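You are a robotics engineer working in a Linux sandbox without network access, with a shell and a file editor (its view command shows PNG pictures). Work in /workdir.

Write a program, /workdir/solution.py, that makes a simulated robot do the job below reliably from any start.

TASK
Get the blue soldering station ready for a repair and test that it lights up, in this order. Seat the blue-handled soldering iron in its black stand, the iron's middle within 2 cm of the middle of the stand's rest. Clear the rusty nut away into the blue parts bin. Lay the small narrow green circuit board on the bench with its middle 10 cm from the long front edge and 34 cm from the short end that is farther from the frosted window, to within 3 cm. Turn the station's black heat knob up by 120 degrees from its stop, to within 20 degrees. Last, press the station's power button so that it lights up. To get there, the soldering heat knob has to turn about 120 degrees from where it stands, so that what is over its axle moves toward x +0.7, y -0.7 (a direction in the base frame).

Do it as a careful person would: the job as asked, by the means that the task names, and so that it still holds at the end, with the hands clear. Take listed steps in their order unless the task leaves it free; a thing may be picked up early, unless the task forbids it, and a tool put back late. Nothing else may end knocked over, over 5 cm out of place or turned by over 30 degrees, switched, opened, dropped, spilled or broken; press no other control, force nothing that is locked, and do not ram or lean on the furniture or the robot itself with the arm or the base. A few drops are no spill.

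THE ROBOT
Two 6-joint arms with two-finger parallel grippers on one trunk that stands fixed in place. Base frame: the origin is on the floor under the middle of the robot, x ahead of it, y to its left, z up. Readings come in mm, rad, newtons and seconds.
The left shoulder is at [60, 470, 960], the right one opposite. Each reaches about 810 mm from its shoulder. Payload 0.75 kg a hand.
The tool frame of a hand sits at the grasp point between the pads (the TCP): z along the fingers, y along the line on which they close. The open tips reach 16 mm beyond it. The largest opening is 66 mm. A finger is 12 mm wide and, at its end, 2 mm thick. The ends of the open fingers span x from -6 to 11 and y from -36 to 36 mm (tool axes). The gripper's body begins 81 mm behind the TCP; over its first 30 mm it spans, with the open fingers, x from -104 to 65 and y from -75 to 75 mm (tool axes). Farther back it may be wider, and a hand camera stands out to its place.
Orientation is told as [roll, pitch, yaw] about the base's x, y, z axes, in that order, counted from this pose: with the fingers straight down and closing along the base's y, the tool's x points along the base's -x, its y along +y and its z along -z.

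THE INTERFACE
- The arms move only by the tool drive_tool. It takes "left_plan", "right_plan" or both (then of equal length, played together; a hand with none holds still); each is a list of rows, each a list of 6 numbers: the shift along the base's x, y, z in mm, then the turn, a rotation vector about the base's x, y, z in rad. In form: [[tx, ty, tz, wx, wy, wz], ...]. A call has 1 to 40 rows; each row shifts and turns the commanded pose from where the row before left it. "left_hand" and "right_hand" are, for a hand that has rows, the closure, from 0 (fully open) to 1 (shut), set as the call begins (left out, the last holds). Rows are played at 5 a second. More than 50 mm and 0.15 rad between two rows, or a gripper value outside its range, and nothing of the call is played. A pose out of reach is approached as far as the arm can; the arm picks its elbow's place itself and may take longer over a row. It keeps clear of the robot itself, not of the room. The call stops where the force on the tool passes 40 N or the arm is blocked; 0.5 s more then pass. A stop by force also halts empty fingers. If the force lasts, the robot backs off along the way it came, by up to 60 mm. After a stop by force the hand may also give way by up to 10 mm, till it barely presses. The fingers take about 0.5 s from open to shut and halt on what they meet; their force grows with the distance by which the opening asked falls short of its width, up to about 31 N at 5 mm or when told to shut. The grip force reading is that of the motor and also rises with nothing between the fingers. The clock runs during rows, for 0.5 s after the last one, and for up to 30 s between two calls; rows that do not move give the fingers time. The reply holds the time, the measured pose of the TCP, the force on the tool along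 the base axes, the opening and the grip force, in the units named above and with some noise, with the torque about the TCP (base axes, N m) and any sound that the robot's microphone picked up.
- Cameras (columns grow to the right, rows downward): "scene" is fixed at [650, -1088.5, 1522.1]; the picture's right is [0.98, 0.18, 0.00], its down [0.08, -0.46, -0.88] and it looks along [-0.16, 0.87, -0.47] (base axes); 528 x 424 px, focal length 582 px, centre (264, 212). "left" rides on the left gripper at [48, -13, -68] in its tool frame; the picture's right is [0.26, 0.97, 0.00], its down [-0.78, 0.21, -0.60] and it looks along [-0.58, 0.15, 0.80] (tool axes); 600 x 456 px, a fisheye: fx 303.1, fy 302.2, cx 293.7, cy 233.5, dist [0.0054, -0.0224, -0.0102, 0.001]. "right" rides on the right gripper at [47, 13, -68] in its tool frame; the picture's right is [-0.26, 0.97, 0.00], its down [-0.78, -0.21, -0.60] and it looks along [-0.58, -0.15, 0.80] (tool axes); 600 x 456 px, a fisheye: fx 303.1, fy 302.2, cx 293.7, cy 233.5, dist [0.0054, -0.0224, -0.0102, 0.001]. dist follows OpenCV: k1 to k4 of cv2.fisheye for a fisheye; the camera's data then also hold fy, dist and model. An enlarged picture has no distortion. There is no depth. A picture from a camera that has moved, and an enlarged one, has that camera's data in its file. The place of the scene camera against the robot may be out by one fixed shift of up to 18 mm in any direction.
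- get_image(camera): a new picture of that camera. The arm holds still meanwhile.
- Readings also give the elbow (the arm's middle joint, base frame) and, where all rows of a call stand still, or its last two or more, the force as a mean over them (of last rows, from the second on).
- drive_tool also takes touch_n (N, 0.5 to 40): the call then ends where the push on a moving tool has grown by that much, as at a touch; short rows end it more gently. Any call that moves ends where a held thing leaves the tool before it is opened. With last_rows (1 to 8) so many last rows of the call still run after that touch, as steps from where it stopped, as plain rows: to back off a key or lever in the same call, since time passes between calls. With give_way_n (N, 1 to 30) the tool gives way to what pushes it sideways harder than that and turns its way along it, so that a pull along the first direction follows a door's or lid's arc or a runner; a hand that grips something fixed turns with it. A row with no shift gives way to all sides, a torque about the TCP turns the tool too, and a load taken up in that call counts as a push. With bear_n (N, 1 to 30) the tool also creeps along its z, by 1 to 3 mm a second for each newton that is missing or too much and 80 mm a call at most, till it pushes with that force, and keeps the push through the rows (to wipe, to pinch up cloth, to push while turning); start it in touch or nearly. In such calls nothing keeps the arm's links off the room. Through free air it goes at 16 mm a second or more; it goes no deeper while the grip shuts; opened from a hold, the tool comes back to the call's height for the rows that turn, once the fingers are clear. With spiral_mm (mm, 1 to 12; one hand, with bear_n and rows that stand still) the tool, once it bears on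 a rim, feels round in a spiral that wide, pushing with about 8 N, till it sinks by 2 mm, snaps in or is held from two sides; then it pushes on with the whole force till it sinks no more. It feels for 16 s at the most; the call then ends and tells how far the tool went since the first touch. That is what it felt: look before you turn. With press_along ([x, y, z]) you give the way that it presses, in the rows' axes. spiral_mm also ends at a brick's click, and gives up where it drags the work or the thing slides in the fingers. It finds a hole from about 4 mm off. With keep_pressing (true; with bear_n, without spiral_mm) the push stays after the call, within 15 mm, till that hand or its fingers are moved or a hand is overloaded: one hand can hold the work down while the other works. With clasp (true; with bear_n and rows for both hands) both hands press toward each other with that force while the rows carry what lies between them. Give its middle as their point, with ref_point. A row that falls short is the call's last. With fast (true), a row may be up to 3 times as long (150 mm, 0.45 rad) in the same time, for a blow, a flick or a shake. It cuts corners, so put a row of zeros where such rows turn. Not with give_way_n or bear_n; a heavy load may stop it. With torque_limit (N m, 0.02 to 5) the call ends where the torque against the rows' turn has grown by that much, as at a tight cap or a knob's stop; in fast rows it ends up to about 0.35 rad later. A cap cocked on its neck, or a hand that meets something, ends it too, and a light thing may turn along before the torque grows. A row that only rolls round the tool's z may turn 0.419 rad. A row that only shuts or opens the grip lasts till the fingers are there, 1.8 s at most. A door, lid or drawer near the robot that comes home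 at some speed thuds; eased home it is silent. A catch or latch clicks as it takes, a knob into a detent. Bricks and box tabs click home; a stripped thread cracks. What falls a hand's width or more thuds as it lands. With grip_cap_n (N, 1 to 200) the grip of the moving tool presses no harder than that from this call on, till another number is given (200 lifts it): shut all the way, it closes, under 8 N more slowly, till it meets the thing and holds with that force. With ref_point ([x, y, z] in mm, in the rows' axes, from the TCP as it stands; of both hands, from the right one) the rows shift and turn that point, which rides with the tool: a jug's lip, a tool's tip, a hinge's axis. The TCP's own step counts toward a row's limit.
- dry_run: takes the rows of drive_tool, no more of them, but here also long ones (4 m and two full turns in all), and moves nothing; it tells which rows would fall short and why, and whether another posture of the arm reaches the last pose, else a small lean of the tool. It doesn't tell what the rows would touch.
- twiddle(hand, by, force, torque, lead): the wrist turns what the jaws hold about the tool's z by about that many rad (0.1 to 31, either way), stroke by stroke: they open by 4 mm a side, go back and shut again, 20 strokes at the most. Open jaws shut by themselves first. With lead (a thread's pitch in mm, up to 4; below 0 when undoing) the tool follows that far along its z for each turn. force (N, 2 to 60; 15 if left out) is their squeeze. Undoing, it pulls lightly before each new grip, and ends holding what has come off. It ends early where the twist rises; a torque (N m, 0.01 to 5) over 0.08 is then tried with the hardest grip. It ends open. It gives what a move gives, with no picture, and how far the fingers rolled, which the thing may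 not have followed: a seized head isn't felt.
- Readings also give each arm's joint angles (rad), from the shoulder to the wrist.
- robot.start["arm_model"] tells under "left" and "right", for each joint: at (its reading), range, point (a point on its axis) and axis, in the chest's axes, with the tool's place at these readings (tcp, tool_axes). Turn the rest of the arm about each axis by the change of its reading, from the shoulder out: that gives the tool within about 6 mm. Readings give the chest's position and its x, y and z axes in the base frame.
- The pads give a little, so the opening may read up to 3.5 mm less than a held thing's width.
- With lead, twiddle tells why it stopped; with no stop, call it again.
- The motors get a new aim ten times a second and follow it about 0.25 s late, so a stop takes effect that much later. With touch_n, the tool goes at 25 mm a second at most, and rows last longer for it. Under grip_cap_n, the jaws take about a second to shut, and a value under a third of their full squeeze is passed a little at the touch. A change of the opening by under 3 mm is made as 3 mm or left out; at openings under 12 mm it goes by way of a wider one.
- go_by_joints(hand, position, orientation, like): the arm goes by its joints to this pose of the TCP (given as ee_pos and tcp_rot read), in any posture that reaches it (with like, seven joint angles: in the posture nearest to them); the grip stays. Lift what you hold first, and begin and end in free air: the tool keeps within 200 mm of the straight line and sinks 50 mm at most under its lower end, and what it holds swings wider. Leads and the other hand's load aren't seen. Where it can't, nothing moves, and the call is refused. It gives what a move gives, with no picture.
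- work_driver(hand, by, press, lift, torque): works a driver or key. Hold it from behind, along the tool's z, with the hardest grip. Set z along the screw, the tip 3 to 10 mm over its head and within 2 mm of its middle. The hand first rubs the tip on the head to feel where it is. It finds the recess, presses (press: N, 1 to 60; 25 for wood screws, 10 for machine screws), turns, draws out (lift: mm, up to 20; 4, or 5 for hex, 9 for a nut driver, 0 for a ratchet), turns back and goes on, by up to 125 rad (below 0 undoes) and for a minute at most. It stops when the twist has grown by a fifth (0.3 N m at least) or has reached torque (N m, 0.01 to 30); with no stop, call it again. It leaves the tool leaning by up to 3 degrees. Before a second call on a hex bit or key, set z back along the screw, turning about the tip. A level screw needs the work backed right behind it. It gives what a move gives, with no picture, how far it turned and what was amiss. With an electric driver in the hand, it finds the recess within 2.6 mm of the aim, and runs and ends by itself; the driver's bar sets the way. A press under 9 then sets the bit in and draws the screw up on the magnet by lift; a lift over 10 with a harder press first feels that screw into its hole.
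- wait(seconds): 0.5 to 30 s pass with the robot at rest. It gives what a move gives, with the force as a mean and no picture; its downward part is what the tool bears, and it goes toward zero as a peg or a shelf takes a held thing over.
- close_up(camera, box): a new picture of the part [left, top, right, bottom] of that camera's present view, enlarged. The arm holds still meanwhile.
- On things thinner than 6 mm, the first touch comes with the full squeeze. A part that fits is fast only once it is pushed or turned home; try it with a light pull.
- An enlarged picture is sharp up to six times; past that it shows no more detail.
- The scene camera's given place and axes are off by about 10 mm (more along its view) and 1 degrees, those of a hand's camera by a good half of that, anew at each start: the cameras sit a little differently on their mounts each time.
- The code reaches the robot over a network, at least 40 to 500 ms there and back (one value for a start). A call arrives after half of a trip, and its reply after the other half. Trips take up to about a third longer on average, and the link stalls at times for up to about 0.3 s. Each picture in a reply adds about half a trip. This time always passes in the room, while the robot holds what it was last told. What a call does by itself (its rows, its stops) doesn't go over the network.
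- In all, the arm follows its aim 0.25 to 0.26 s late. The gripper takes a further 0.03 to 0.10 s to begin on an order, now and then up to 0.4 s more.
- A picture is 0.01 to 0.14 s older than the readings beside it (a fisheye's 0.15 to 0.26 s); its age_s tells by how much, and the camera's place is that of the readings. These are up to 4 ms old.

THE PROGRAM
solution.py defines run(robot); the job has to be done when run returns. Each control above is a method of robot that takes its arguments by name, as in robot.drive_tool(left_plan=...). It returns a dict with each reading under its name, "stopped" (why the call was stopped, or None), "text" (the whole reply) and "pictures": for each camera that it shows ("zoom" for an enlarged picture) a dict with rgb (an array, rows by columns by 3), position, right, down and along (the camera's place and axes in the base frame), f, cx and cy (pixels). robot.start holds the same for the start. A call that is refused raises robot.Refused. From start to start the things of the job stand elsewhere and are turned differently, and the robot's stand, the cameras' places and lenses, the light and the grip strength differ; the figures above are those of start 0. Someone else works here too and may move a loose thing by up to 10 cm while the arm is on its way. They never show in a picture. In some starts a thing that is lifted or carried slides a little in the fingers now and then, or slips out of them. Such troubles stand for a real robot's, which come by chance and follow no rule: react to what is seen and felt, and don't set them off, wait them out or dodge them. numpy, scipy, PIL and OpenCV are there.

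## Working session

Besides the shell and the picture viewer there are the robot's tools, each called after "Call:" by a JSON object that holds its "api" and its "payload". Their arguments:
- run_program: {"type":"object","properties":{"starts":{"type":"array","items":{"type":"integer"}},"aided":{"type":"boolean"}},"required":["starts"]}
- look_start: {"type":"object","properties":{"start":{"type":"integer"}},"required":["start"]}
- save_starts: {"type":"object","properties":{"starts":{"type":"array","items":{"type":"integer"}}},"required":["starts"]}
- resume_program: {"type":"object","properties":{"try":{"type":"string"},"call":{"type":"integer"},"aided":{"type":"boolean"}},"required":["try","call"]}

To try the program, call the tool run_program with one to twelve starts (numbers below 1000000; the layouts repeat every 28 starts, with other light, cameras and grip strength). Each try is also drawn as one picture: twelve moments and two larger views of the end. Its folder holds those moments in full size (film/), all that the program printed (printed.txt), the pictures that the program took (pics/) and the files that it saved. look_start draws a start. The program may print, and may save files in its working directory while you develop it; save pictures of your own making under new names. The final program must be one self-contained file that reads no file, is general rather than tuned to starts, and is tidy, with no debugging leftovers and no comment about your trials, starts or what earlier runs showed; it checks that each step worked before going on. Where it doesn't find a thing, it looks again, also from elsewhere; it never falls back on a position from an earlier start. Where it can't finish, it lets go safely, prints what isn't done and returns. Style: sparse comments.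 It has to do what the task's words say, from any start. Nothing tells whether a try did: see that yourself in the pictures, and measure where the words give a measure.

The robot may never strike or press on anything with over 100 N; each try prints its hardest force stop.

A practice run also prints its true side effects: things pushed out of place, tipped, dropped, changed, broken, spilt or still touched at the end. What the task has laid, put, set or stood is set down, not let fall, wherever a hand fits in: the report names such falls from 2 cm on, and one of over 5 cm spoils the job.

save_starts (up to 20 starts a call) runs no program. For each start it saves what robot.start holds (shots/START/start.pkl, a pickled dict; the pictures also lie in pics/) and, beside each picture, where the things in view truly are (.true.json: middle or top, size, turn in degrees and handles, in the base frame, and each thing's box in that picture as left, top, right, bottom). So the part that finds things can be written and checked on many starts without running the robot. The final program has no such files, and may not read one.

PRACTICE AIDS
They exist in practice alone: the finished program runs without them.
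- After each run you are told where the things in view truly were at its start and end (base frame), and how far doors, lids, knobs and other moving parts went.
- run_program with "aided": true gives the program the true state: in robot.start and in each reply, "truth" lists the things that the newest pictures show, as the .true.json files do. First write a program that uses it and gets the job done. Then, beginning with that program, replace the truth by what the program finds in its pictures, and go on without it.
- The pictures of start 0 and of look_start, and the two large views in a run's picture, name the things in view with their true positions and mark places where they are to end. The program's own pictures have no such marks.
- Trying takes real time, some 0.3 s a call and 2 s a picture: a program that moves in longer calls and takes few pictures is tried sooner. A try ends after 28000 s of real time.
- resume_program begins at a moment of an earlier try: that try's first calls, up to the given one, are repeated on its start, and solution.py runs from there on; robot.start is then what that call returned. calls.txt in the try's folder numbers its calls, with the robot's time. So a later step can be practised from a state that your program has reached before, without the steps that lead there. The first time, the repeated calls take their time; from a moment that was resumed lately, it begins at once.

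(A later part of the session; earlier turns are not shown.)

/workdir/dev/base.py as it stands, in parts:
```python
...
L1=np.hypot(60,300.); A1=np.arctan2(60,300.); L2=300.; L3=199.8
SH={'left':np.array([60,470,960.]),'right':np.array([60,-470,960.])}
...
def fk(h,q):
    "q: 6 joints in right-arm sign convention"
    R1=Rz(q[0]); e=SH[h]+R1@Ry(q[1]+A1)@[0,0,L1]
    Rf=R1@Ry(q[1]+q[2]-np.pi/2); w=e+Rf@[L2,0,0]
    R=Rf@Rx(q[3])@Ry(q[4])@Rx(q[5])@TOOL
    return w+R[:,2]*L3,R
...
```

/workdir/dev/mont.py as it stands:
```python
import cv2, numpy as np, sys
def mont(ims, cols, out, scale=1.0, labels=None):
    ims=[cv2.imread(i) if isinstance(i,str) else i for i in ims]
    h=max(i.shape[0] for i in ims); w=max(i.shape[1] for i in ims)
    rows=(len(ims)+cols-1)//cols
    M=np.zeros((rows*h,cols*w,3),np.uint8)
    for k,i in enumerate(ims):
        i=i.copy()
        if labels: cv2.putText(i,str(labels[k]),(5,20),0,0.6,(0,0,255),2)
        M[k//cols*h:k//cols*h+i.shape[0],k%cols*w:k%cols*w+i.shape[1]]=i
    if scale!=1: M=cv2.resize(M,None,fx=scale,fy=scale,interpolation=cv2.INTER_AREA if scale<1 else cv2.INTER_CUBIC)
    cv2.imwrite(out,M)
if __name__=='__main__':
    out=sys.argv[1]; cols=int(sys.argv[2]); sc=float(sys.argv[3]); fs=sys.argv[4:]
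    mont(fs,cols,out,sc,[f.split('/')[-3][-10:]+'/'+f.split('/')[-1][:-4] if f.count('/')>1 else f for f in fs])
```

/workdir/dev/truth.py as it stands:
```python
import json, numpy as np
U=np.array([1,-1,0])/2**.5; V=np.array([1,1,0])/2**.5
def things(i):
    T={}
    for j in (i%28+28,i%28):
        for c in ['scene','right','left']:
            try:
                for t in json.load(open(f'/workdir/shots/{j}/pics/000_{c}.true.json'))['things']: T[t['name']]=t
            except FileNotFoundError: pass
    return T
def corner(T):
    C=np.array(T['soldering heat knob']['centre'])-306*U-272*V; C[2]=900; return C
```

Call:
{"api": "run_program", "payload": {"starts": [4,6,7,10,13,15,16,17,19,22,24,26], "aided": true}}

```text
start 4: the program ran to its end; ended at 81 s after 48 calls; force stops 0; side effects: none; picture: runs/009_start4/film.png
truly, at the start (base frame, mm): soldering iron middle [620.0, -302.0, 911.0], turned -44.0 degrees; iron stand top [436.0, -192.0, 931.0], turned -31.0 degrees; rusty nut middle [396.0, -40.0, 906.0], turned -173.0 degrees; salvage bin middle [566.0, 113.0, 962.0], turned 135.0 degrees; green circuit board middle [339.0, -93.0, 903.0], turned 45.0 degrees; soldering heat knob middle [635.0, -109.0, 926.0], turned to 0.0 degrees (shut 0.0, open 240.0); soldering station power button middle [597.0, -62.0, 926.0], slid to -0.0 (shut 0.0, open 2.0); soldering iron stand middle [452.0, -166.0, 924.0], turned -31.0 degrees; soldering iron lead middle [459.0, -88.0, 917.0]
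truly, at the end (base frame, mm): soldering iron middle [620.0, -302.0, 911.0], turned -44.0 degrees; iron stand top [436.0, -192.0, 931.0], turned -31.0 degrees; rusty nut middle [396.0, -40.0, 906.0], turned -173.0 degrees; salvage bin middle [566.0, 113.0, 962.0], turned 135.0 degrees; green circuit board middle [339.0, -93.0, 903.0], turned 45.0 degrees; test bench top top [983.0, -389.0, 900.0], turned -45.0 degrees; soldering heat knob middle [635.0, -109.0, 926.0], turned to 0.0 degrees (shut 0.0, open 240.0); soldering station power button middle [597.0, -62.0, 926.0], slid to -0.0 (shut 0.0, open 2.0); soldering iron lead middle [459.0, -88.0, 917.0]; soldering station middle [675.0, -32.0, 947.0], turned -45.0 degrees; soldering station plug middle [732.0, 208.0, 940.0], turned 45.0 degrees; soldering station cord middle [752.0, 119.0, 916.0]; soldering iron stand middle [452.0, -166.0, 924.0], turned -31.0 degrees; television main board middle [817.0, -442.0, 930.0], turned -45.0 degrees; black meter lead middle [983.0, -613.0, 903.0]; black probe middle [999.0, -695.0, 907.0], turned -135.0 degrees
truly, parts that move: soldering heat knob turns from 0 (shut) to 240 (open) degrees: 0 at the start, 0 to 0 on the way, 0 at the end; soldering station power button slides from 0 (shut) to 2 (open) mm: -0 at the start, -0 to -0 on the way, -0 at the end
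goj [-1.2  1.3 -0.7] [ 4.3   5.31 -4.43  0.    6.52  2.7 ] 2.5 None
goj [ 0.5 -0.1 -4.1] [-0.    4.92  8.74  2.   -1.25 -3.4 ] 22.5 None

start 6: the program ran to its end; ended at 89 s after 50 calls; force stops 0; side effects: none; picture: runs/009_start6/film.png
truly, at the start (base frame, mm): soldering iron middle [663.0, -184.0, 911.0], turned -46.0 degrees; iron stand top [349.0, -146.0, 931.0], turned -46.0 degrees; rusty nut middle [354.0, -6.0, 906.0], turned -114.0 degrees; salvage bin middle [566.0, 113.0, 962.0], turned 135.0 degrees; green circuit board middle [442.0, -12.0, 903.0], turned 45.0 degrees; soldering heat knob middle [635.0, -109.0, 926.0], turned to 0.0 degrees (shut 0.0, open 240.0); soldering station power button middle [597.0, -62.0, 926.0], slid to -0.0 (shut 0.0, open 2.0); soldering iron stand middle [370.0, -125.0, 924.0], turned -46.0 degrees; soldering iron lead middle [553.0, -117.0, 908.0]
truly, at the end (base frame, mm): soldering iron middle [663.0, -184.0, 911.0], turned -46.0 degrees; iron stand top [349.0, -146.0, 931.0], turned -46.0 degrees; rusty nut middle [354.0, -6.0, 906.0], turned -114.0 degrees; salvage bin middle [566.0, 113.0, 962.0], turned 135.0 degrees; green circuit board middle [442.0, -12.0, 903.0], turned 45.0 degrees; test bench top top [983.0, -389.0, 900.0], turned -45.0 degrees; soldering heat knob middle [635.0, -109.0, 926.0], turned to 0.0 degrees (shut 0.0, open 240.0); soldering station power button middle [597.0, -62.0, 926.0], slid to -0.0 (shut 0.0, open 2.0); soldering station middle [675.0, -32.0, 947.0], turned -45.0 degrees; soldering station plug middle [732.0, 208.0, 940.0], turned 45.0 degrees; soldering iron lead middle [553.0, -117.0, 908.0]; soldering iron stand middle [370.0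, -125.0, 924.0], turned -46.0 degrees
truly, parts that move: soldering heat knob turns from 0 (shut) to 240 (open) degrees: 0 at the start, 0 to 0 on the way, 0 at the end; soldering station power button slides from 0 (shut) to 2 (open) mm: -0 at the start, -0 to -0 on the way, -0 at the end; left test bench drawer slides from 0 (shut) to 415 (open) mm: 0 at the start, 0 to 0 on the way, 0 at the end
goj [-1.1 -0.3 -3.9] [ 0.3   3.31 11.57  0.    1.52  2.7 ] 2.5 None
goj [ 0.   0.6 -4.8] [ 1.    2.92 14.74 -2.   -3.25 -5.4 ] 22.6 None

start 7: the program ran to its end; ended at 82 s after 49 calls; force stops 0; side effects: none; picture: runs/009_start7/film.png
truly, at the start (base frame, mm): soldering iron middle [490.0, -297.0, 911.0], turned -45.0 degrees; iron stand top [321.0, -200.0, 931.0], turned 54.0 degrees; rusty nut middle [364.0, -45.0, 906.0], turned -112.0 degrees; salvage bin middle [530.0, 78.0, 962.0], turned 135.0 degrees; green circuit board middle [282.0, -46.0, 903.0], turned 45.0 degrees; soldering heat knob middle [600.0, -144.0, 926.0], turned to 0.0 degrees (shut 0.0, open 240.0); soldering station power button middle [562.0, -98.0, 926.0], slid to -0.0 (shut 0.0, open 2.0); soldering iron stand middle [297.0, -182.0, 924.0], turned 54.0 degrees; soldering iron lead middle [455.0, -174.0, 909.0]
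truly, at the end (base frame, mm): soldering iron middle [490.0, -297.0, 911.0], turned -45.0 degrees; iron stand top [321.0, -200.0, 931.0], turned 54.0 degrees; rusty nut middle [364.0, -45.0, 906.0], turned -112.0 degrees; salvage bin middle [530.0, 78.0, 962.0], turned 135.0 degrees; green circuit board middle [282.0, -46.0, 903.0], turned 45.0 degrees; test bench top top [947.0, -424.0, 900.0], turned -45.0 degrees; soldering heat knob middle [600.0, -144.0, 926.0], turned to 0.0 degrees (shut 0.0, open 240.0); soldering station power button middle [562.0, -98.0, 926.0], slid to -0.0 (shut 0.0, open 2.0); soldering station middle [640.0, -67.0, 947.0], turned -45.0 degrees; soldering station plug middle [697.0, 173.0, 940.0], turned 45.0 degrees; soldering iron lead middle [455.0, -174.0, 909.0]; soldering iron stand middle [297.0, -182.0, 924.0], turned 54.0 degrees
truly, parts that move: soldering heat knob turns from 0 (shut) to 240 (open) degrees: 0 at the start, 0 to 0 on the way, 0 at the end; soldering station power button slides from 0 (shut) to 2 (open) mm: -0 at the start, -0 to -0 on the way, -0 at the end; left test bench drawer slides from 0 (shut) to 415 (open) mm: 0 at the start, 0 to 0 on the way, 0 at the end
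goj [ 0.4  0.4 -4.3] [-0.7   8.31  4.57  2.    2.52  2.7 ] 2.4 None
goj [ 0.7  1.5 -3.7] [ 5.    5.92  5.74 -2.    3.75 -2.4 ] 22.5 None

start 10: the program ran to its end; ended at 75 s after 47 calls; force stops 0; side effects: none; picture: runs/009_start10/film.png
truly, at the start (base frame, mm): soldering iron middle [622.0, -118.0, 912.0], turned -45.0 degrees; iron stand top [449.0, -104.0, 931.0], turned 122.0 degrees; rusty nut middle [377.0, -2.0, 906.0], turned 33.0 degrees; salvage bin middle [550.0, 146.0, 962.0], turned -51.0 degrees; green circuit board middle [335.0, 7.0, 903.0], turned 45.0 degrees; soldering heat knob middle [635.0, -108.0, 926.0], turned to -0.0 degrees (shut 0.0, open 240.0); soldering station power button middle [597.0, -62.0, 926.0], slid to -0.0 (shut 0.0, open 2.0)
truly, at the end (base frame, mm): soldering iron middle [622.0, -118.0, 912.0], turned -45.0 degrees; iron stand top [449.0, -104.0, 931.0], turned 122.0 degrees; rusty nut middle [377.0, -2.0, 906.0], turned 33.0 degrees; salvage bin middle [550.0, 146.0, 962.0], turned -51.0 degrees; green circuit board middle [335.0, 7.0, 903.0], turned 45.0 degrees; test bench top top [983.0, -389.0, 900.0], turned -45.0 degrees; soldering heat knob middle [635.0, -108.0, 926.0], turned to -0.0 degrees (shut 0.0, open 240.0); soldering station power button middle [597.0, -62.0, 926.0], slid to -0.0 (shut 0.0, open 2.0); soldering iron lead middle [519.0, 44.0, 959.0]; soldering station middle [675.0, -32.0, 947.0], turned -45.0 degrees; soldering station plug middle [732.0, 209.0, 940.0], turned 45.0 degrees; soldering iron stand middle [424.0, -120.0, 924.0], turned 122.0 degrees; soldering station cord middle [752.0, 119.0, 916.0]
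truly, parts that move: soldering heat knob turns from 0 (shut) to 240 (open) degrees: -0 at the start, -0 to -0 on the way, -0 at the end; soldering station power button slides from 0 (shut) to 2 (open) mm: -0 at the start, -0 to -0 on the way, -0 at the end; left test bench drawer slides from 0 (shut) to 415 (open) mm: 0 at the start, 0 to 0 on the way, 0 at the end
goj [ 0.7 -0.5 -4.5] [-2.7   1.31 14.57  2.   -5.48 -1.3 ] 2.7 None
goj [ 0.3  0.5 -3.6] [ 1.    0.92 10.74 -0.   -3.25 -3.4 ] 22.2 None

start 13: the program ran to its end; ended at 97 s after 50 calls; force stops 0; side effects: none; picture: runs/009_start13/film.png
truly, at the start (base frame, mm): soldering iron middle [585.0, -314.0, 911.0], turned -45.0 degrees; iron stand top [513.0, -73.0, 931.0], turned 11.0 degrees; rusty nut middle [299.0, -26.0, 906.0], turned 44.0 degrees; salvage bin middle [601.0, 148.0, 962.0], turned 135.0 degrees; green circuit board middle [407.0, 16.0, 903.0], turned 45.0 degrees; soldering heat knob middle [671.0, -73.0, 926.0], turned to 0.0 degrees (shut 0.0, open 240.0); soldering station power button middle [632.0, -27.0, 926.0], slid to -0.0 (shut 0.0, open 2.0)
truly, at the end (base frame, mm): soldering iron middle [585.0, -314.0, 911.0], turned -45.0 degrees; iron stand top [513.0, -73.0, 931.0], turned 11.0 degrees; rusty nut middle [299.0, -26.0, 906.0], turned 44.0 degrees; salvage bin middle [601.0, 148.0, 962.0], turned 135.0 degrees; green circuit board middle [407.0, 16.0, 903.0], turned 45.0 degrees; test bench top top [1018.0, -354.0, 900.0], turned -45.0 degrees; soldering heat knob middle [671.0, -73.0, 926.0], turned to 0.0 degrees (shut 0.0, open 240.0); soldering station power button middle [632.0, -27.0, 926.0], slid to -0.0 (shut 0.0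, open 2.0); soldering iron stand middle [507.0, -43.0, 924.0], turned 11.0 degrees; soldering station middle [711.0, 4.0, 947.0], turned -45.0 degrees; soldering station plug middle [767.0, 244.0, 940.0], turned 45.0 degrees; soldering station cord middle [787.0, 154.0, 916.0]; soldering iron lead middle [493.0, -115.0, 907.0]
truly, parts that move: soldering heat knob turns from 0 (shut) to 240 (open) degrees: 0 at the start, 0 to 0 on the way, 0 at the end; soldering station power button slides from 0 (shut) to 2 (open) mm: -0 at the start, -0 to -0 on the way, -0 at the end; left test bench drawer slides from 0 (shut) to 415 (open) mm: 0 at the start, 0 to 0 on the way, 0 at the end
goj [ 0.5 -0.1 -4.3] [-0.7   5.31  7.57 -2.   -0.48  2.7 ] 3.1 None
goj [ 0.6  0.7 -5. ] [ 3.    4.92 10.74 -0.   -1.25 -3.4 ] 28.3 None

start 15: the program ran to its end; ended at 94 s after 49 calls; force stops 0; side effects: none; picture: runs/009_start15/film.png
truly, at the start (base frame, mm): soldering iron middle [507.0, -387.0, 911.0], turned -45.0 degrees; iron stand top [401.0, -183.0, 931.0], turned -132.0 degrees; rusty nut middle [409.0, -100.0, 906.0], turned 125.0 degrees; salvage bin middle [566.0, 42.0, 962.0], turned 135.0 degrees; green circuit board middle [359.0, -98.0, 903.0], turned 45.0 degrees; soldering heat knob middle [635.0, -179.0, 926.0], turned to 0.0 degrees (shut 0.0, open 240.0); soldering station power button middle [597.0, -133.0, 926.0], slid to -0.0 (shut 0.0, open 2.0); soldering iron stand middle [424.0, -203.0, 924.0], turned -132.0 degrees; soldering iron lead middle [427.0, -207.0, 907.0]
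truly, at the end (base frame, mm): soldering iron middle [507.0, -387.0, 911.0], turned -45.0 degrees; iron stand top [401.0, -183.0, 931.0], turned -132.0 degrees; rusty nut middle [409.0, -100.0, 906.0], turned 125.0 degrees; salvage bin middle [566.0, 42.0, 962.0], turned 135.0 degrees; green circuit board middle [359.0, -98.0, 903.0], turned 45.0 degrees; test bench top top [983.0, -460.0, 900.0], turned -45.0 degrees; soldering heat knob middle [635.0, -179.0, 926.0], turned to 0.0 degrees (shut 0.0, open 240.0); soldering station power button middle [597.0, -133.0, 926.0], slid to -0.0 (shut 0.0, open 2.0); soldering station middle [675.0, -103.0, 947.0], turned -45.0 degrees; soldering station plug middle [732.0, 138.0, 940.0], turned 45.0 degrees; soldering station cord middle [752.0, 48.0, 916.0]; soldering iron stand middle [424.0, -203.0, 924.0], turned -132.0 degrees; soldering iron lead middle [427.0, -207.0, 907.0]; television main board middle [817.0, -513.0, 930.0], turned -45.0 degrees
truly, parts that move: soldering heat knob turns from 0 (shut) to 240 (open) degrees: 0 at the start, 0 to 0 on the way, 0 at the end; soldering station power button slides from 0 (shut) to 2 (open) mm: -0 at the start, -0 to -0 on the way, -0 at the end
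goj [-0.5  0.5 -5.1] [ 0.3   5.31 11.57  3.    1.52  2.7 ] 2.9 None
goj [ 1.1  0.5 -4. ] [ 3.    5.92  7.74  2.   -1.25 -2.4 ] 26.7 None

start 16: the program ran to its end; ended at 90 s after 48 calls; force stops 0; side effects: none; picture: runs/009_start16/film.png
truly, at the start (base frame, mm): soldering iron middle [530.0, -343.0, 911.0], turned -45.0 degrees; iron stand top [400.0, -141.0, 931.0], turned 139.0 degrees; rusty nut middle [457.0, -61.0, 906.0], turned 38.0 degrees; salvage bin middle [566.0, 113.0, 962.0], turned 135.0 degrees; green circuit board middle [383.0, -57.0, 903.0], turned 45.0 degrees; soldering heat knob middle [635.0, -109.0, 926.0], turned to 0.0 degrees (shut 0.0, open 240.0); soldering station power button middle [597.0, -62.0, 926.0], slid to -0.0 (shut 0.0, open 2.0); soldering iron stand middle [380.0, -164.0, 924.0], turned 139.0 degrees; soldering iron lead middle [445.0, -162.0, 904.0]
truly, at the end (base frame, mm): soldering iron middle [530.0, -343.0, 911.0], turned -45.0 degrees; iron stand top [400.0, -141.0, 931.0], turned 139.0 degrees; rusty nut middle [457.0, -61.0, 906.0], turned 38.0 degrees; salvage bin middle [566.0, 113.0, 962.0], turned 135.0 degrees; green circuit board middle [383.0, -57.0, 903.0], turned 45.0 degrees; test bench top top [983.0, -389.0, 900.0], turned -45.0 degrees; soldering heat knob middle [635.0, -109.0, 926.0], turned to 0.0 degrees (shut 0.0, open 240.0); soldering station power button middle [597.0, -62.0, 926.0], slid to -0.0 (shut 0.0, open 2.0); soldering station middle [675.0, -32.0, 947.0], turned -45.0 degrees; soldering station plug middle [732.0, 208.0, 940.0], turned 45.0 degrees; soldering station cord middle [752.0, 119.0, 916.0]; soldering iron lead middle [445.0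, -162.0, 904.0]; soldering iron stand middle [380.0, -164.0, 924.0], turned 139.0 degrees
truly, parts that move: soldering heat knob turns from 0 (shut) to 240 (open) degrees: 0 at the start, 0 to 0 on the way, 0 at the end; soldering station power button slides from 0 (shut) to 2 (open) mm: -0 at the start, -0 to -0 on the way, -0 at the end
goj [-0.6  0.6 -4.8] [0.3  7.31 9.57 2.   2.52 4.7 ] 2.8 None
goj [ 0.3  0.8 -4. ] [ 3.    2.92 10.74 -2.   -1.25 -0.4 ] 25.3 None

start 17: the program ran to its end; ended at 80 s after 46 calls; force stops 0; side effects: none; picture: runs/009_start17/film.png
truly, at the start (base frame, mm): soldering iron middle [482.0, -383.0, 911.0], turned -44.0 degrees; iron stand top [490.0, -150.0, 931.0], turned 102.0 degrees; rusty nut middle [407.0, -13.0, 906.0], turned -51.0 degrees; salvage bin middle [566.0, 42.0, 962.0], turned 135.0 degrees; green circuit board middle [338.0, -132.0, 903.0], turned 45.0 degrees; soldering heat knob middle [635.0, -179.0, 926.0], turned to 0.0 degrees (shut 0.0, open 240.0); soldering station power button middle [597.0, -133.0, 926.0], slid to -0.0 (shut 0.0, open 2.0); soldering iron lead middle [407.0, -139.0, 904.0]; soldering iron stand middle [460.0, -156.0, 924.0], turned 102.0 degrees
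truly, at the end (base frame, mm): soldering iron middle [482.0, -383.0, 911.0], turned -44.0 degrees; iron stand top [490.0, -150.0, 931.0], turned 102.0 degrees; rusty nut middle [407.0, -13.0, 906.0], turned -51.0 degrees; salvage bin middle [566.0, 42.0, 962.0], turned 135.0 degrees; green circuit board middle [338.0, -132.0, 903.0], turned 45.0 degrees; test bench top top [983.0, -460.0, 900.0], turned -45.0 degrees; soldering heat knob middle [635.0, -179.0, 926.0], turned to 0.0 degrees (shut 0.0, open 240.0); soldering station power button middle [597.0, -133.0, 926.0], slid to -0.0 (shut 0.0, open 2.0); soldering station middle [675.0, -103.0, 947.0], turned -45.0 degrees; soldering iron stand middle [460.0, -156.0, 924.0], turned 102.0 degrees; soldering iron lead middle [407.0, -139.0, 904.0]; soldering station plug middle [732.0, 138.0, 940.0], turned 45.0 degrees; soldering station cord middle [752.0, 48.0, 916.0]; television main board middle [817.0, -513.0, 930.0], turned -45.0 degrees
truly, parts that move: soldering heat knob turns from 0 (shut) to 240 (open) degrees: 0 at the start, 0 to 0 on the way, 0 at the end; soldering station power button slides from 0 (shut) to 2 (open) mm: -0 at the start, -0 to -0 on the way, -0 at the end
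goj [ 0.1 -1.2 -5.1] [-0.7   7.31  9.57  0.    4.52  4.7 ] 2.4 None
goj [-0.1  0.9 -4.9] [ 1.    2.92 14.74 -0.   -1.25 -5.4 ] 21.6 None

start 19: the program ran to its end; ended at 86 s after 49 calls; force stops 0; side effects: none; picture: runs/009_start19/film.png
truly, at the start (base frame, mm): soldering iron middle [576.0, -301.0, 911.0], turned -44.0 degrees; iron stand top [487.0, -20.0, 931.0], turned -106.0 degrees; rusty nut middle [388.0, 44.0, 906.0], turned 20.0 degrees; salvage bin middle [600.0, 188.0, 962.0], turned 135.0 degrees; green circuit board middle [329.0, -47.0, 903.0], turned 45.0 degrees; test bench top top [1018.0, -354.0, 900.0], turned -45.0 degrees; soldering heat knob middle [671.0, -73.0, 926.0], turned to 0.0 degrees (shut 0.0, open 240.0); soldering station power button middle [632.0, -27.0, 926.0], slid to -0.0 (shut 0.0, open 2.0); soldering iron lead middle [465.0, -92.0, 906.0]; soldering iron stand middle [516.0, -28.0, 924.0], turned -106.0 degrees
truly, at the end (base frame, mm): soldering iron middle [576.0, -301.0, 911.0], turned -44.0 degrees; iron stand top [487.0, -20.0, 931.0], turned -106.0 degrees; rusty nut middle [388.0, 44.0, 906.0], turned 20.0 degrees; salvage bin middle [600.0, 188.0, 962.0], turned 135.0 degrees; green circuit board middle [329.0, -47.0, 903.0], turned 45.0 degrees; test bench top top [1018.0, -354.0, 900.0], turned -45.0 degrees; soldering heat knob middle [671.0, -73.0, 926.0], turned to 0.0 degrees (shut 0.0, open 240.0); soldering station power button middle [632.0, -27.0, 926.0], slid to -0.0 (shut 0.0, open 2.0); soldering iron stand middle [516.0, -28.0, 924.0], turned -106.0 degrees; soldering station middle [711.0, 3.0, 947.0], turned -45.0 degrees; soldering station plug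 middle [767.0, 244.0, 940.0], turned 45.0 degrees; soldering iron lead middle [465.0, -92.0, 906.0]; soldering station cord middle [787.0, 154.0, 916.0]
truly, parts that move: soldering heat knob turns from 0 (shut) to 240 (open) degrees: 0 at the start, 0 to 0 on the way, 0 at the end; soldering station power button slides from 0 (shut) to 2 (open) mm: -0 at the start, -0 to -0 on the way, -0 at the end; left test bench drawer slides from 0 (shut) to 415 (open) mm: 0 at the start, 0 to 0 on the way, 0 at the end
goj [ 0.4  1.5 -3.6] [ 0.3  12.31 -2.43  2.    4.52 -1.3 ] 2.7 None
goj [ 1.2  0.5 -5.2] [ 3.    5.92 10.74 -0.   -1.25 -0.4 ] 25.2 None

start 22: the program ran to its end; ended at 81 s after 47 calls; force stops 0; side effects: none; picture: runs/009_start22/film.png
truly, at the start (base frame, mm): soldering iron middle [570.0, -350.0, 911.0], turned -45.0 degrees; iron stand top [434.0, -191.0, 931.0], turned 94.0 degrees; rusty nut middle [373.0, -74.0, 906.0], turned -35.0 degrees; salvage bin middle [537.0, 54.0, 962.0], turned 143.0 degrees; green circuit board middle [287.0, -158.0, 903.0], turned 45.0 degrees; soldering heat knob middle [635.0, -179.0, 926.0], turned to 0.0 degrees (shut 0.0, open 240.0); soldering station power button middle [597.0, -133.0, 926.0], slid to -0.0 (shut 0.0, open 2.0); soldering iron stand middle [404.0, -193.0, 924.0], turned 94.0 degrees; soldering iron lead middle [487.0, -129.0, 960.0]
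truly, at the end (base frame, mm): soldering iron middle [570.0, -350.0, 911.0], turned -45.0 degrees; iron stand top [434.0, -191.0, 931.0], turned 94.0 degrees; rusty nut middle [373.0, -74.0, 906.0], turned -35.0 degrees; salvage bin middle [537.0, 54.0, 962.0], turned 143.0 degrees; green circuit board middle [287.0, -158.0, 903.0], turned 45.0 degrees; test bench top top [983.0, -460.0, 900.0], turned -45.0 degrees; soldering heat knob middle [635.0, -179.0, 926.0], turned to 0.0 degrees (shut 0.0, open 240.0); soldering station power button middle [597.0, -133.0, 926.0], slid to -0.0 (shut 0.0, open 2.0); soldering iron lead middle [487.0, -129.0, 960.0]; soldering station middle [675.0, -103.0, 947.0], turned -45.0 degrees; soldering station plug middle [732.0, 138.0, 940.0], turned 45.0 degrees; soldering iron stand middle [404.0, -193.0, 924.0], turned 94.0 degrees; television main board middle [817.0, -513.0, 930.0], turned -45.0 degrees
truly, parts that move: soldering heat knob turns from 0 (shut) to 240 (open) degrees: 0 at the start, 0 to 0 on the way, 0 at the end; soldering station power button slides from 0 (shut) to 2 (open) mm: -0 at the start, -0 to -0 on the way, -0 at the end; left test bench drawer slides from 0 (shut) to 415 (open) mm: 0 at the start, 0 to 0 on the way, 0 at the end
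goj [ 1.2  0.  -4.9] [-0.7   8.31  5.57  0.    1.52  2.7 ] 2.4 None
goj [ 0.4  0.9 -4.4] [ 3.    2.92 10.74 -0.   -3.25 -3.4 ] 22.8 None

start 24: the program ran to its end; ended at 84 s after 48 calls; force stops 0; side effects: none; picture: runs/009_start24/film.png
truly, at the start (base frame, mm): soldering iron middle [558.0, -200.0, 911.0], turned -44.0 degrees; iron stand top [338.0, -164.0, 931.0], turned -126.0 degrees; rusty nut middle [423.0, -30.0, 906.0], turned -12.0 degrees; salvage bin middle [566.0, 113.0, 962.0], turned 135.0 degrees; green circuit board middle [285.0, -54.0, 903.0], turned 45.0 degrees; soldering heat knob middle [635.0, -108.0, 926.0], turned to 0.0 degrees (shut 0.0, open 240.0); soldering station power button middle [597.0, -62.0, 926.0], slid to -0.0 (shut 0.0, open 2.0); soldering iron stand middle [363.0, -182.0, 924.0], turned -126.0 degrees
truly, at the end (base frame, mm): soldering iron middle [558.0, -200.0, 911.0], turned -44.0 degrees; iron stand top [338.0, -164.0, 931.0], turned -126.0 degrees; rusty nut middle [423.0, -30.0, 906.0], turned -12.0 degrees; salvage bin middle [566.0, 113.0, 962.0], turned 135.0 degrees; green circuit board middle [285.0, -54.0, 903.0], turned 45.0 degrees; test bench top top [983.0, -389.0, 900.0], turned -45.0 degrees; soldering heat knob middle [635.0, -108.0, 926.0], turned to 0.0 degrees (shut 0.0, open 240.0); soldering station power button middle [597.0, -62.0, 926.0], slid to -0.0 (shut 0.0, open 2.0); soldering iron lead middle [485.0, -17.0, 956.0]; soldering station middle [675.0, -32.0, 947.0], turned -45.0 degrees; soldering station plug middle [732.0, 209.0, 940.0], turned 45.0 degrees; soldering station cord middle [752.0, 119.0, 916.0]; soldering iron stand middle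 [363.0, -182.0, 924.0], turned -126.0 degrees
truly, parts that move: soldering heat knob turns from 0 (shut) to 240 (open) degrees: 0 at the start, 0 to 0 on the way, 0 at the end; soldering station power button slides from 0 (shut) to 2 (open) mm: -0 at the start, -0 to -0 on the way, -0 at the end
goj [ 0.7  0.2 -4.3] [ 0.3   7.31  7.57 -3.   -2.48  2.7 ] 2.7 None
goj [ 0.3  1.5 -4.3] [ 5.    0.92 14.74 -0.   -3.25 -0.4 ] 22.9 None

start 26: the program ran to its end; ended at 98 s after 50 calls; force stops 0; side effects: none; picture: runs/009_start26/film.png
truly, at the start (base frame, mm): soldering iron middle [572.0, -284.0, 911.0], turned -43.0 degrees; iron stand top [449.0, -166.0, 931.0], turned -45.0 degrees; rusty nut middle [457.0, -40.0, 906.0], turned -91.0 degrees; salvage bin middle [572.0, 73.0, 962.0], turned -41.0 degrees; green circuit board middle [399.0, -101.0, 903.0], turned 45.0 degrees; soldering heat knob middle [671.0, -144.0, 926.0], turned to 0.0 degrees (shut 0.0, open 240.0); soldering station power button middle [632.0, -98.0, 926.0], slid to -0.0 (shut 0.0, open 2.0); soldering iron stand middle [470.0, -145.0, 924.0], turned -45.0 degrees; soldering iron lead middle [506.0, -77.0, 955.0]
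truly, at the end (base frame, mm): soldering iron middle [572.0, -284.0, 911.0], turned -43.0 degrees; iron stand top [449.0, -166.0, 931.0], turned -45.0 degrees; rusty nut middle [457.0, -40.0, 906.0], turned -91.0 degrees; salvage bin middle [572.0, 73.0, 962.0], turned -41.0 degrees; green circuit board middle [399.0, -101.0, 903.0], turned 45.0 degrees; test bench top top [1018.0, -424.0, 900.0], turned -45.0 degrees; soldering heat knob middle [671.0, -144.0, 926.0], turned to 0.0 degrees (shut 0.0, open 240.0); soldering station power button middle [632.0, -98.0, 926.0], slid to -0.0 (shut 0.0, open 2.0); soldering iron lead middle [506.0, -77.0, 955.0]; soldering station middle [711.0, -67.0, 947.0], turned -45.0 degrees; soldering station plug middle [767.0, 173.0, 940.0], turned 45.0 degrees; soldering iron stand middle [470.0, -145.0, 924.0], turned -45.0 degrees; soldering station cord middle [787.0, 83.0, 916.0]
truly, parts that move: soldering heat knob turns from 0 (shut) to 240 (open) degrees: 0 at the start, 0 to 0 on the way, 0 at the end; soldering station power button slides from 0 (shut) to 2 (open) mm: -0 at the start, -0 to -0 on the way, -0 at the end
goj [-1.   0.1 -4.1] [ 0.3   3.31 11.57  2.   -0.48  4.7 ] 2.9 None
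goj [-0.5  1.3 -4.4] [ 1.    0.92 14.74  2.   -3.25 -3.4 ] 26.3 None
```

```bash
cd /workdir
cat > dev/t6.py <<'E'
exec(open('dev/base.py').read())
import glob
np.set_printoptions(precision=1,suppress=True,linewidth=200)
D=[]
for k,f in enumerate(sorted(glob.glob('runs/00[89]_*/lag.pkl'))):
    for h,qc,q,qm,q0,F in pickle.load(open(f,'rb')): D.append((k,h,qc,q,qm,q0,F))
qc=np.array([d[2] for d in D]); q=np.array([d[3] for d in D]); qm=np.array([d[4] for d in D]); q0=np.array([d[5] for d in D]); K=np.array([d[0] for d in D])
lag=(q-qc)*1000; dq=qc-q0
print(len(D))
for j in range(6):
    for s in (1,-1):
        m=dq[:,j]*s>0.035
        print(j,s,m.sum(),'mean %.1f sd %.1f'%(lag[m,j].mean(),lag[m,j].std()),np.percentile(lag[m,j],[2,25,50,75,98]),'per start',np.array([lag[m&(K==k),j].mean() for k in range(14)]))
for d in D[8:34]: print(d[1],np.round(d[2],2).tolist(),((d[2]-d[5])*1000).astype(int),(d[3]-d[2])*1000,fk(d[1],d[3])[0]-fk(d[1],d[2])[0])
E
python3 dev/t6.py
```

```text
455
0 1 212 mean -2.6 sd 1.9 [-6.2 -3.9 -2.6 -1.5  1.6] per start [-2.9 -2.  -2.8 -2.8 -2.8 -2.6 -4.4 -2.5 -3.3 -2.7 -2.3 -2.9 -1.  -1.4]
0 -1 235 mean 2.8 sd 1.7 [-0.4  1.5  3.   4.   6.3] per start [3.9 3.  3.  3.2 1.9 3.  2.1 2.5 2.7 2.2 2.8 3.7 1.8 3.6]
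1 1 242 mean 6.2 sd 4.4 [-2.7  3.6  6.2  8.6 15.5] per start [7.9 6.9 5.  7.4 6.8 5.3 5.6 7.6 8.1 4.3 6.8 4.9 4.9 6.1]
1 -1 193 mean 44.4 sd 7.2 [31.3 39.  43.8 49.9 59.1] per start [47.3 50.8 44.4 40.5 42.1 44.4 40.7 47.5 45.  41.1 45.9 46.9 44.4 41.9]
2 1 218 mean -0.9 sd 5.6 [-10.8  -4.3  -1.6   2.2  12.7] per start [-4.6  0.3  0.1 -4.1 -3.5  0.4 -2.5  1.3 -3.4  0.9  1.4  0.4  4.6 -4. ]
2 -1 222 mean 11.9 sd 8.2 [-8.5  7.8 12.1 16.4 29.9] per start [ 8.3  9.1 12.5 11.2 11.8 13.7 16.7 11.1  9.9 13.6 14.8 12.9 14.5  9. ]
3 1 191 mean -3.4 sd 4.3 [-12.   -6.3  -3.5  -0.7   4.9] per start [-4.4 -3.7 -2.3 -2.8 -3.2 -7.1 -1.9 -0.4 -4.3 -2.7 -3.1 -3.9 -3.1 -4.1]
3 -1 193 mean 2.7 sd 4.3 [-7.8  0.5  3.   5.1 11.4] per start [ 4.9  1.9  1.9  5.2  3.7  2.   6.   5.1  2.8  2.3  1.4  1.8 -1.2 -0. ]
4 1 177 mean -2.8 sd 5.0 [-12.4  -5.5  -2.9   0.1   9.6] per start [-0.3  1.1 -4.  -3.3 -4.9 -2.1 -3.3 -2.8  0.6 -4.7 -4.8 -4.1 -6.5  0.4]
4 -1 238 mean 5.8 sd 5.2 [-4.3  2.4  5.6  8.9 17. ] per start [7.7 7.1 6.2 7.4 4.9 3.8 3.5 7.1 6.3 6.6 6.1 4.  4.6 5.2]
5 1 226 mean -2.8 sd 4.0 [-9.5 -5.4 -2.8 -0.6  6.8] per start [-3.9 -2.4 -2.8 -4.2 -3.5 -1.3 -4.4 -3.5 -1.6 -3.7 -2.1 -2.6 -2.5  0.1]
5 -1 224 mean 2.8 sd 4.1 [-5.5  0.3  2.5  5.1 12.8] per start [ 2.3  3.3  2.7  3.1  2.6  2.2  0.9  3.1  2.6  2.  -0.1  3.5  6.6  4.2]
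right [-0.43, 0.27, 1.08, 0.0, 1.79, 0.0] [-344  310 -340    0   29   91] [ 4.4  4.3 14.4 -2.  -2.3 -3.9] [-0.2  1.7 -6.1]
right [-0.45, 0.24, 1.56, -0.16, 0.93, 0.38] [ -15  -26  474 -163 -865  376] [ 1.4 38.4 -4.3  6.5 11.4 -8. ] [  0.4   1.5 -18.7]
right [-0.5, 0.18, 1.62, -0.24, 0.85, 0.31] [-47 -60  64 -75 -77 -66] [ 5.5 42.5 -0.7  3.2  3.3  5.1] [  2.5   2.2 -21.4]
right [-0.41, 0.14, 1.69, -0.31, 0.78, 0.23] [ 80 -42  69 -73 -67 -88] [-2.2 44.3 -4.3  6.1  8.4  1.8] [  0.7  -1.  -21.2]
right [-0.49, 0.23, 1.64, -0.26, 0.7, 0.18] [-78  88 -53  55 -83 -47] [ 4.5  9.8  5.4 -0.3 10.9  5.5] [-1.6  3.  -8.3]
right [-0.43, 0.31, 1.58, -0.19, 0.78, 0.23] [ 63  83 -59  67  84  51] [-2.9  5.8 10.5 -3.7  3.2 -9.2] [-4.1 -0.4 -7.1]
right [-0.66, 0.01, 1.82, 0.47, 0.92, -0.95] [ -233  -296   246   657   137 -1178] [ 3.  42.2 -4.9 -5.9  2.1  2.8] [  2.2  -1.  -17.1]
right [-0.58, -0.05, 1.9, 0.55, 0.98, -0.87] [ 85 -62  74  78  60  73] [-2.1 38.9 -6.  -9.7 -0.4  0.9] [  1.6  -3.7 -14.3]
right [-0.52, -0.0, 1.82, 0.62, 1.04, -0.96] [ 58  47 -80  72  60 -81] [-3.3  3.6  9.6 -8.8  0.3  8.2] [-3.  -1.3 -5.7]
right [-0.44, 0.05, 1.77, 0.57, 1.11, -0.92] [ 80  48 -47 -47  65  40] [-2.4  4.4  9.6 -1.4 -1.8 -2. ] [-2.  -0.5 -5.1]
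right [-0.39, 0.11, 1.7, 0.62, 1.15, -0.86] [ 51  58 -67  45  44  54] [ -1.5   7.4   3.7 -10.3   3.8  -0.7] [-2.  -1.4 -5.5]
right [-0.48, 0.44, 1.34, -0.06, 1.3, 0.72] [ -86  331 -364 -678  144 1583] [ 2.7  7.6  7.1  2.9  1.  -5.6] [-1.1  2.6 -5.9]
right [-0.43, 0.39, 1.41, -0.14, 1.35, 0.81] [ 41 -49  75 -79  49  85] [-4.  50.5 -9.5  7.1  0.5 -5.5] [  0.9  -1.  -20.7]
right [-0.38, 0.46, 1.36, -0.19, 1.29, 0.89] [ 56  77 -51 -46 -57  77] [-2.4 10.4  5.4  5.3  6.7 -3.5] [-3.1  1.  -6.8]
right [-0.45, 0.55, 1.28, -0.14, 1.24, 0.95] [-70  88 -84  46 -51  61] [ 3.5  7.4  7.5  0.9  9.2 -6. ] [-3.   3.5 -6.2]
right [-0.49, 0.48, 1.34, -0.08, 1.19, 0.9] [-42 -75  59  65 -48 -47] [  5.6  53.6 -10.3  -4.3   8.3   5.3] [  0.    2.3 -24.2]
right [-0.37, 0.49, 1.32, -0.68, 0.69, 0.95] [ 119   14  -15 -599 -501   50] [-3.8 33.5  9.2  7.2  3.8 -3.2] [ -3.   -1.  -25.1]
right [-0.28, 0.54, 1.37, -0.74, 0.63, 0.89] [ 88  52  46 -63 -62 -64] [-3.6  7.7 -4.1  7.3  2.9  1.5] [-0.6 -1.8 -3.8]
right [-0.22, 0.46, 1.45, -0.69, 0.7, 0.84] [ 67 -84  82  47  78 -42] [-2.7 52.9 -5.   2.1 -0.6  0.9] [ -0.1  -1.3 -28.9]
right [-0.26, 0.51, 1.39, -0.63, 0.77, 0.89] [-41  50 -66  56  65  45] [ 3.7  4.8 14.8 -0.3 -5.6 -4.7] [-1.8  3.2 -8.1]
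right [-0.33, 0.43, 1.3, -0.71, 0.68, 0.82] [-73 -80 -80 -72 -87 -71] [ 4.  53.1  4.8 14.2 13.1 -8.4] [  1.3   2.2 -36.9]
right [-0.52, 0.37, 1.42, 0.06, 1.27, -0.57] [ -193   -58   111   764   583 -1388] [ 6.  50.2 -9.  -8.4 -0.7  5.9] [  2.1   0.3 -21.2]
right [-0.46, 0.41, 1.33, 0.01, 1.35, -0.62] [ 60  41 -87 -46  88 -54] [-5.5  7.8  8.6  4.9 -0.7 -0.4] [-2.6 -0.6 -6.3]
right [-0.51, 0.5, 1.27, -0.05, 1.42, -0.7] [-46  89 -56 -58  65 -77] [ 1.5  7.7  8.6  2.4 -3.1  0.3] [-1.1  1.9 -6.2]
right [-0.46, 0.57, 1.23, -0.13, 1.48, -0.77] [ 49  68 -40 -80  58 -69] [-2.9 10.4  6.8  0.5 -0.9 -0.9] [-2.6 -0.2 -6.8]
right [0.42, 0.56, 0.69, 0.12, 1.56, -0.34] [-327  327 -196  121 -459 -307] [  1.3  19.4 -11.   -4.7  18.9   1.4] [-0.  -0.2 -8.3]
```

```bash
cd /workdir; cat >> dev/t6.py <<'E'
print('----')
re=L1*np.sin(q[:,1]+A1); rw=re+L2*np.sin(q[:,1]+q[:,2]); rt=np.array([np.hypot(*(fk(d[1],d[3])[0]-SH[d[1]])[:2]) for d in D])
for j,feats in ((1,[re,rw,rt]),(1,[rw]),(1,[rt]),(1,[(re+rw+rt)/3]),(2,[rw-re,rt-rw,np.sign(dq[:,1])]),(2,[np.sign(dq[:,1])]),(4,[rt-rw,np.sign(dq[:,2])])):
    for s in (1,-1):
        m=dq[:,j]*s>0.035
        A=np.c_[np.ones(len(q)),np.array(feats).T/100][m]; c=np.linalg.lstsq(A,lag[m,j],rcond=None)[0]
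        print(j,s,np.round(c,2).tolist(),'sd',(lag[m,j]-A@c).std().round(1))
F=np.array([np.linalg.norm(d[6]) for d in D]); 
for lo,hi in ((0.3,0.6),(0.6,0.8),(0.8,1.1),(1.1,2.5)):
    m=(q[:,2]>lo)&(q[:,2]<hi); print(lo,hi,m.sum(),np.percentile(F[m],[50,90,100]))
E
python3 dev/t6.py | sed -n '/----/,$p'
```

```text
----
1 1 [7.6, 5.57, -2.86, 0.29] sd 4.2
1 -1 [9.13, 2.28, 3.13, 3.26] sd 3.9
1 1 [-4.86, 2.29] sd 4.2
1 -1 [5.79, 8.4] sd 4.3
1 1 [-0.84, 1.34] sd 4.3
1 -1 [10.12, 6.58] sd 4.5
1 1 [-3.11, 2.31] sd 4.2
1 -1 [10.71, 8.77] sd 3.9
2 1 [-13.21, 4.6, -0.99, 111.82] sd 5.4
2 -1 [-28.36, 13.59, 0.38, 140.27] sd 8.1
2 1 [-0.59, 103.98] sd 5.5
2 -1 [11.4, 111.39] sd 8.1
4 1 [-3.91, 2.6, -26.74] sd 4.8
4 -1 [4.38, 2.12, -11.55] sd 5.1
0.3 0.6 20 [24.5 31.  32.7]
0.6 0.8 105 [22.3 32.7 36.6]
0.8 1.1 99 [22.2 28.9 33.4]
1.1 2.5 231 [16.4 22.1 27.2]
```

```bash
cd /workdir; cat > dev/data.py <<'E'
import glob,pickle
def runs(pat='runs/00[89]_*'):
    for f in sorted(glob.glob('/workdir/'+pat+'/log.pkl'),key=lambda f:int(f.split('start')[-1].split('/')[0])):
        L=pickle.load(open(f,'rb')); shots=[]
        for n,k,o in L:
            if 'right_ee_pos' in o: last=o
            if n=='get_image': shots.append((k['camera'],o['pictures'][k['camera']],last))
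        yield int(f.split('start')[-1].split('/')[0]),L,shots
E
cat > dev/t7.py <<'E'
exec(open('dev/base.py').read())
import sys; sys.path.insert(0,'dev')
from mont import mont; from data import runs
out=[]
for i,L,S in runs():
    if i not in (2,8,13,22): continue
    for h in ('right','left'):
        ims=[p['rgb'] for hh,p,o in S if hh==h and o[h+'_finger_gap']>60]
        M=np.max(ims,0)[...,::-1]
        out.append(cv2.resize(M[70:300,110:470],None,fx=1.3,fy=1.3))
    out.append(cv2.resize([p['rgb'] for hh,p,o in S if hh=='right' and o['right_finger_gap']<5][0][70:300,110:470,::-1],None,fx=1.3,fy=1.3))
mont(out,3,'dev/a.png')
E
python3 dev/t7.py
```

```text
(no output)
```

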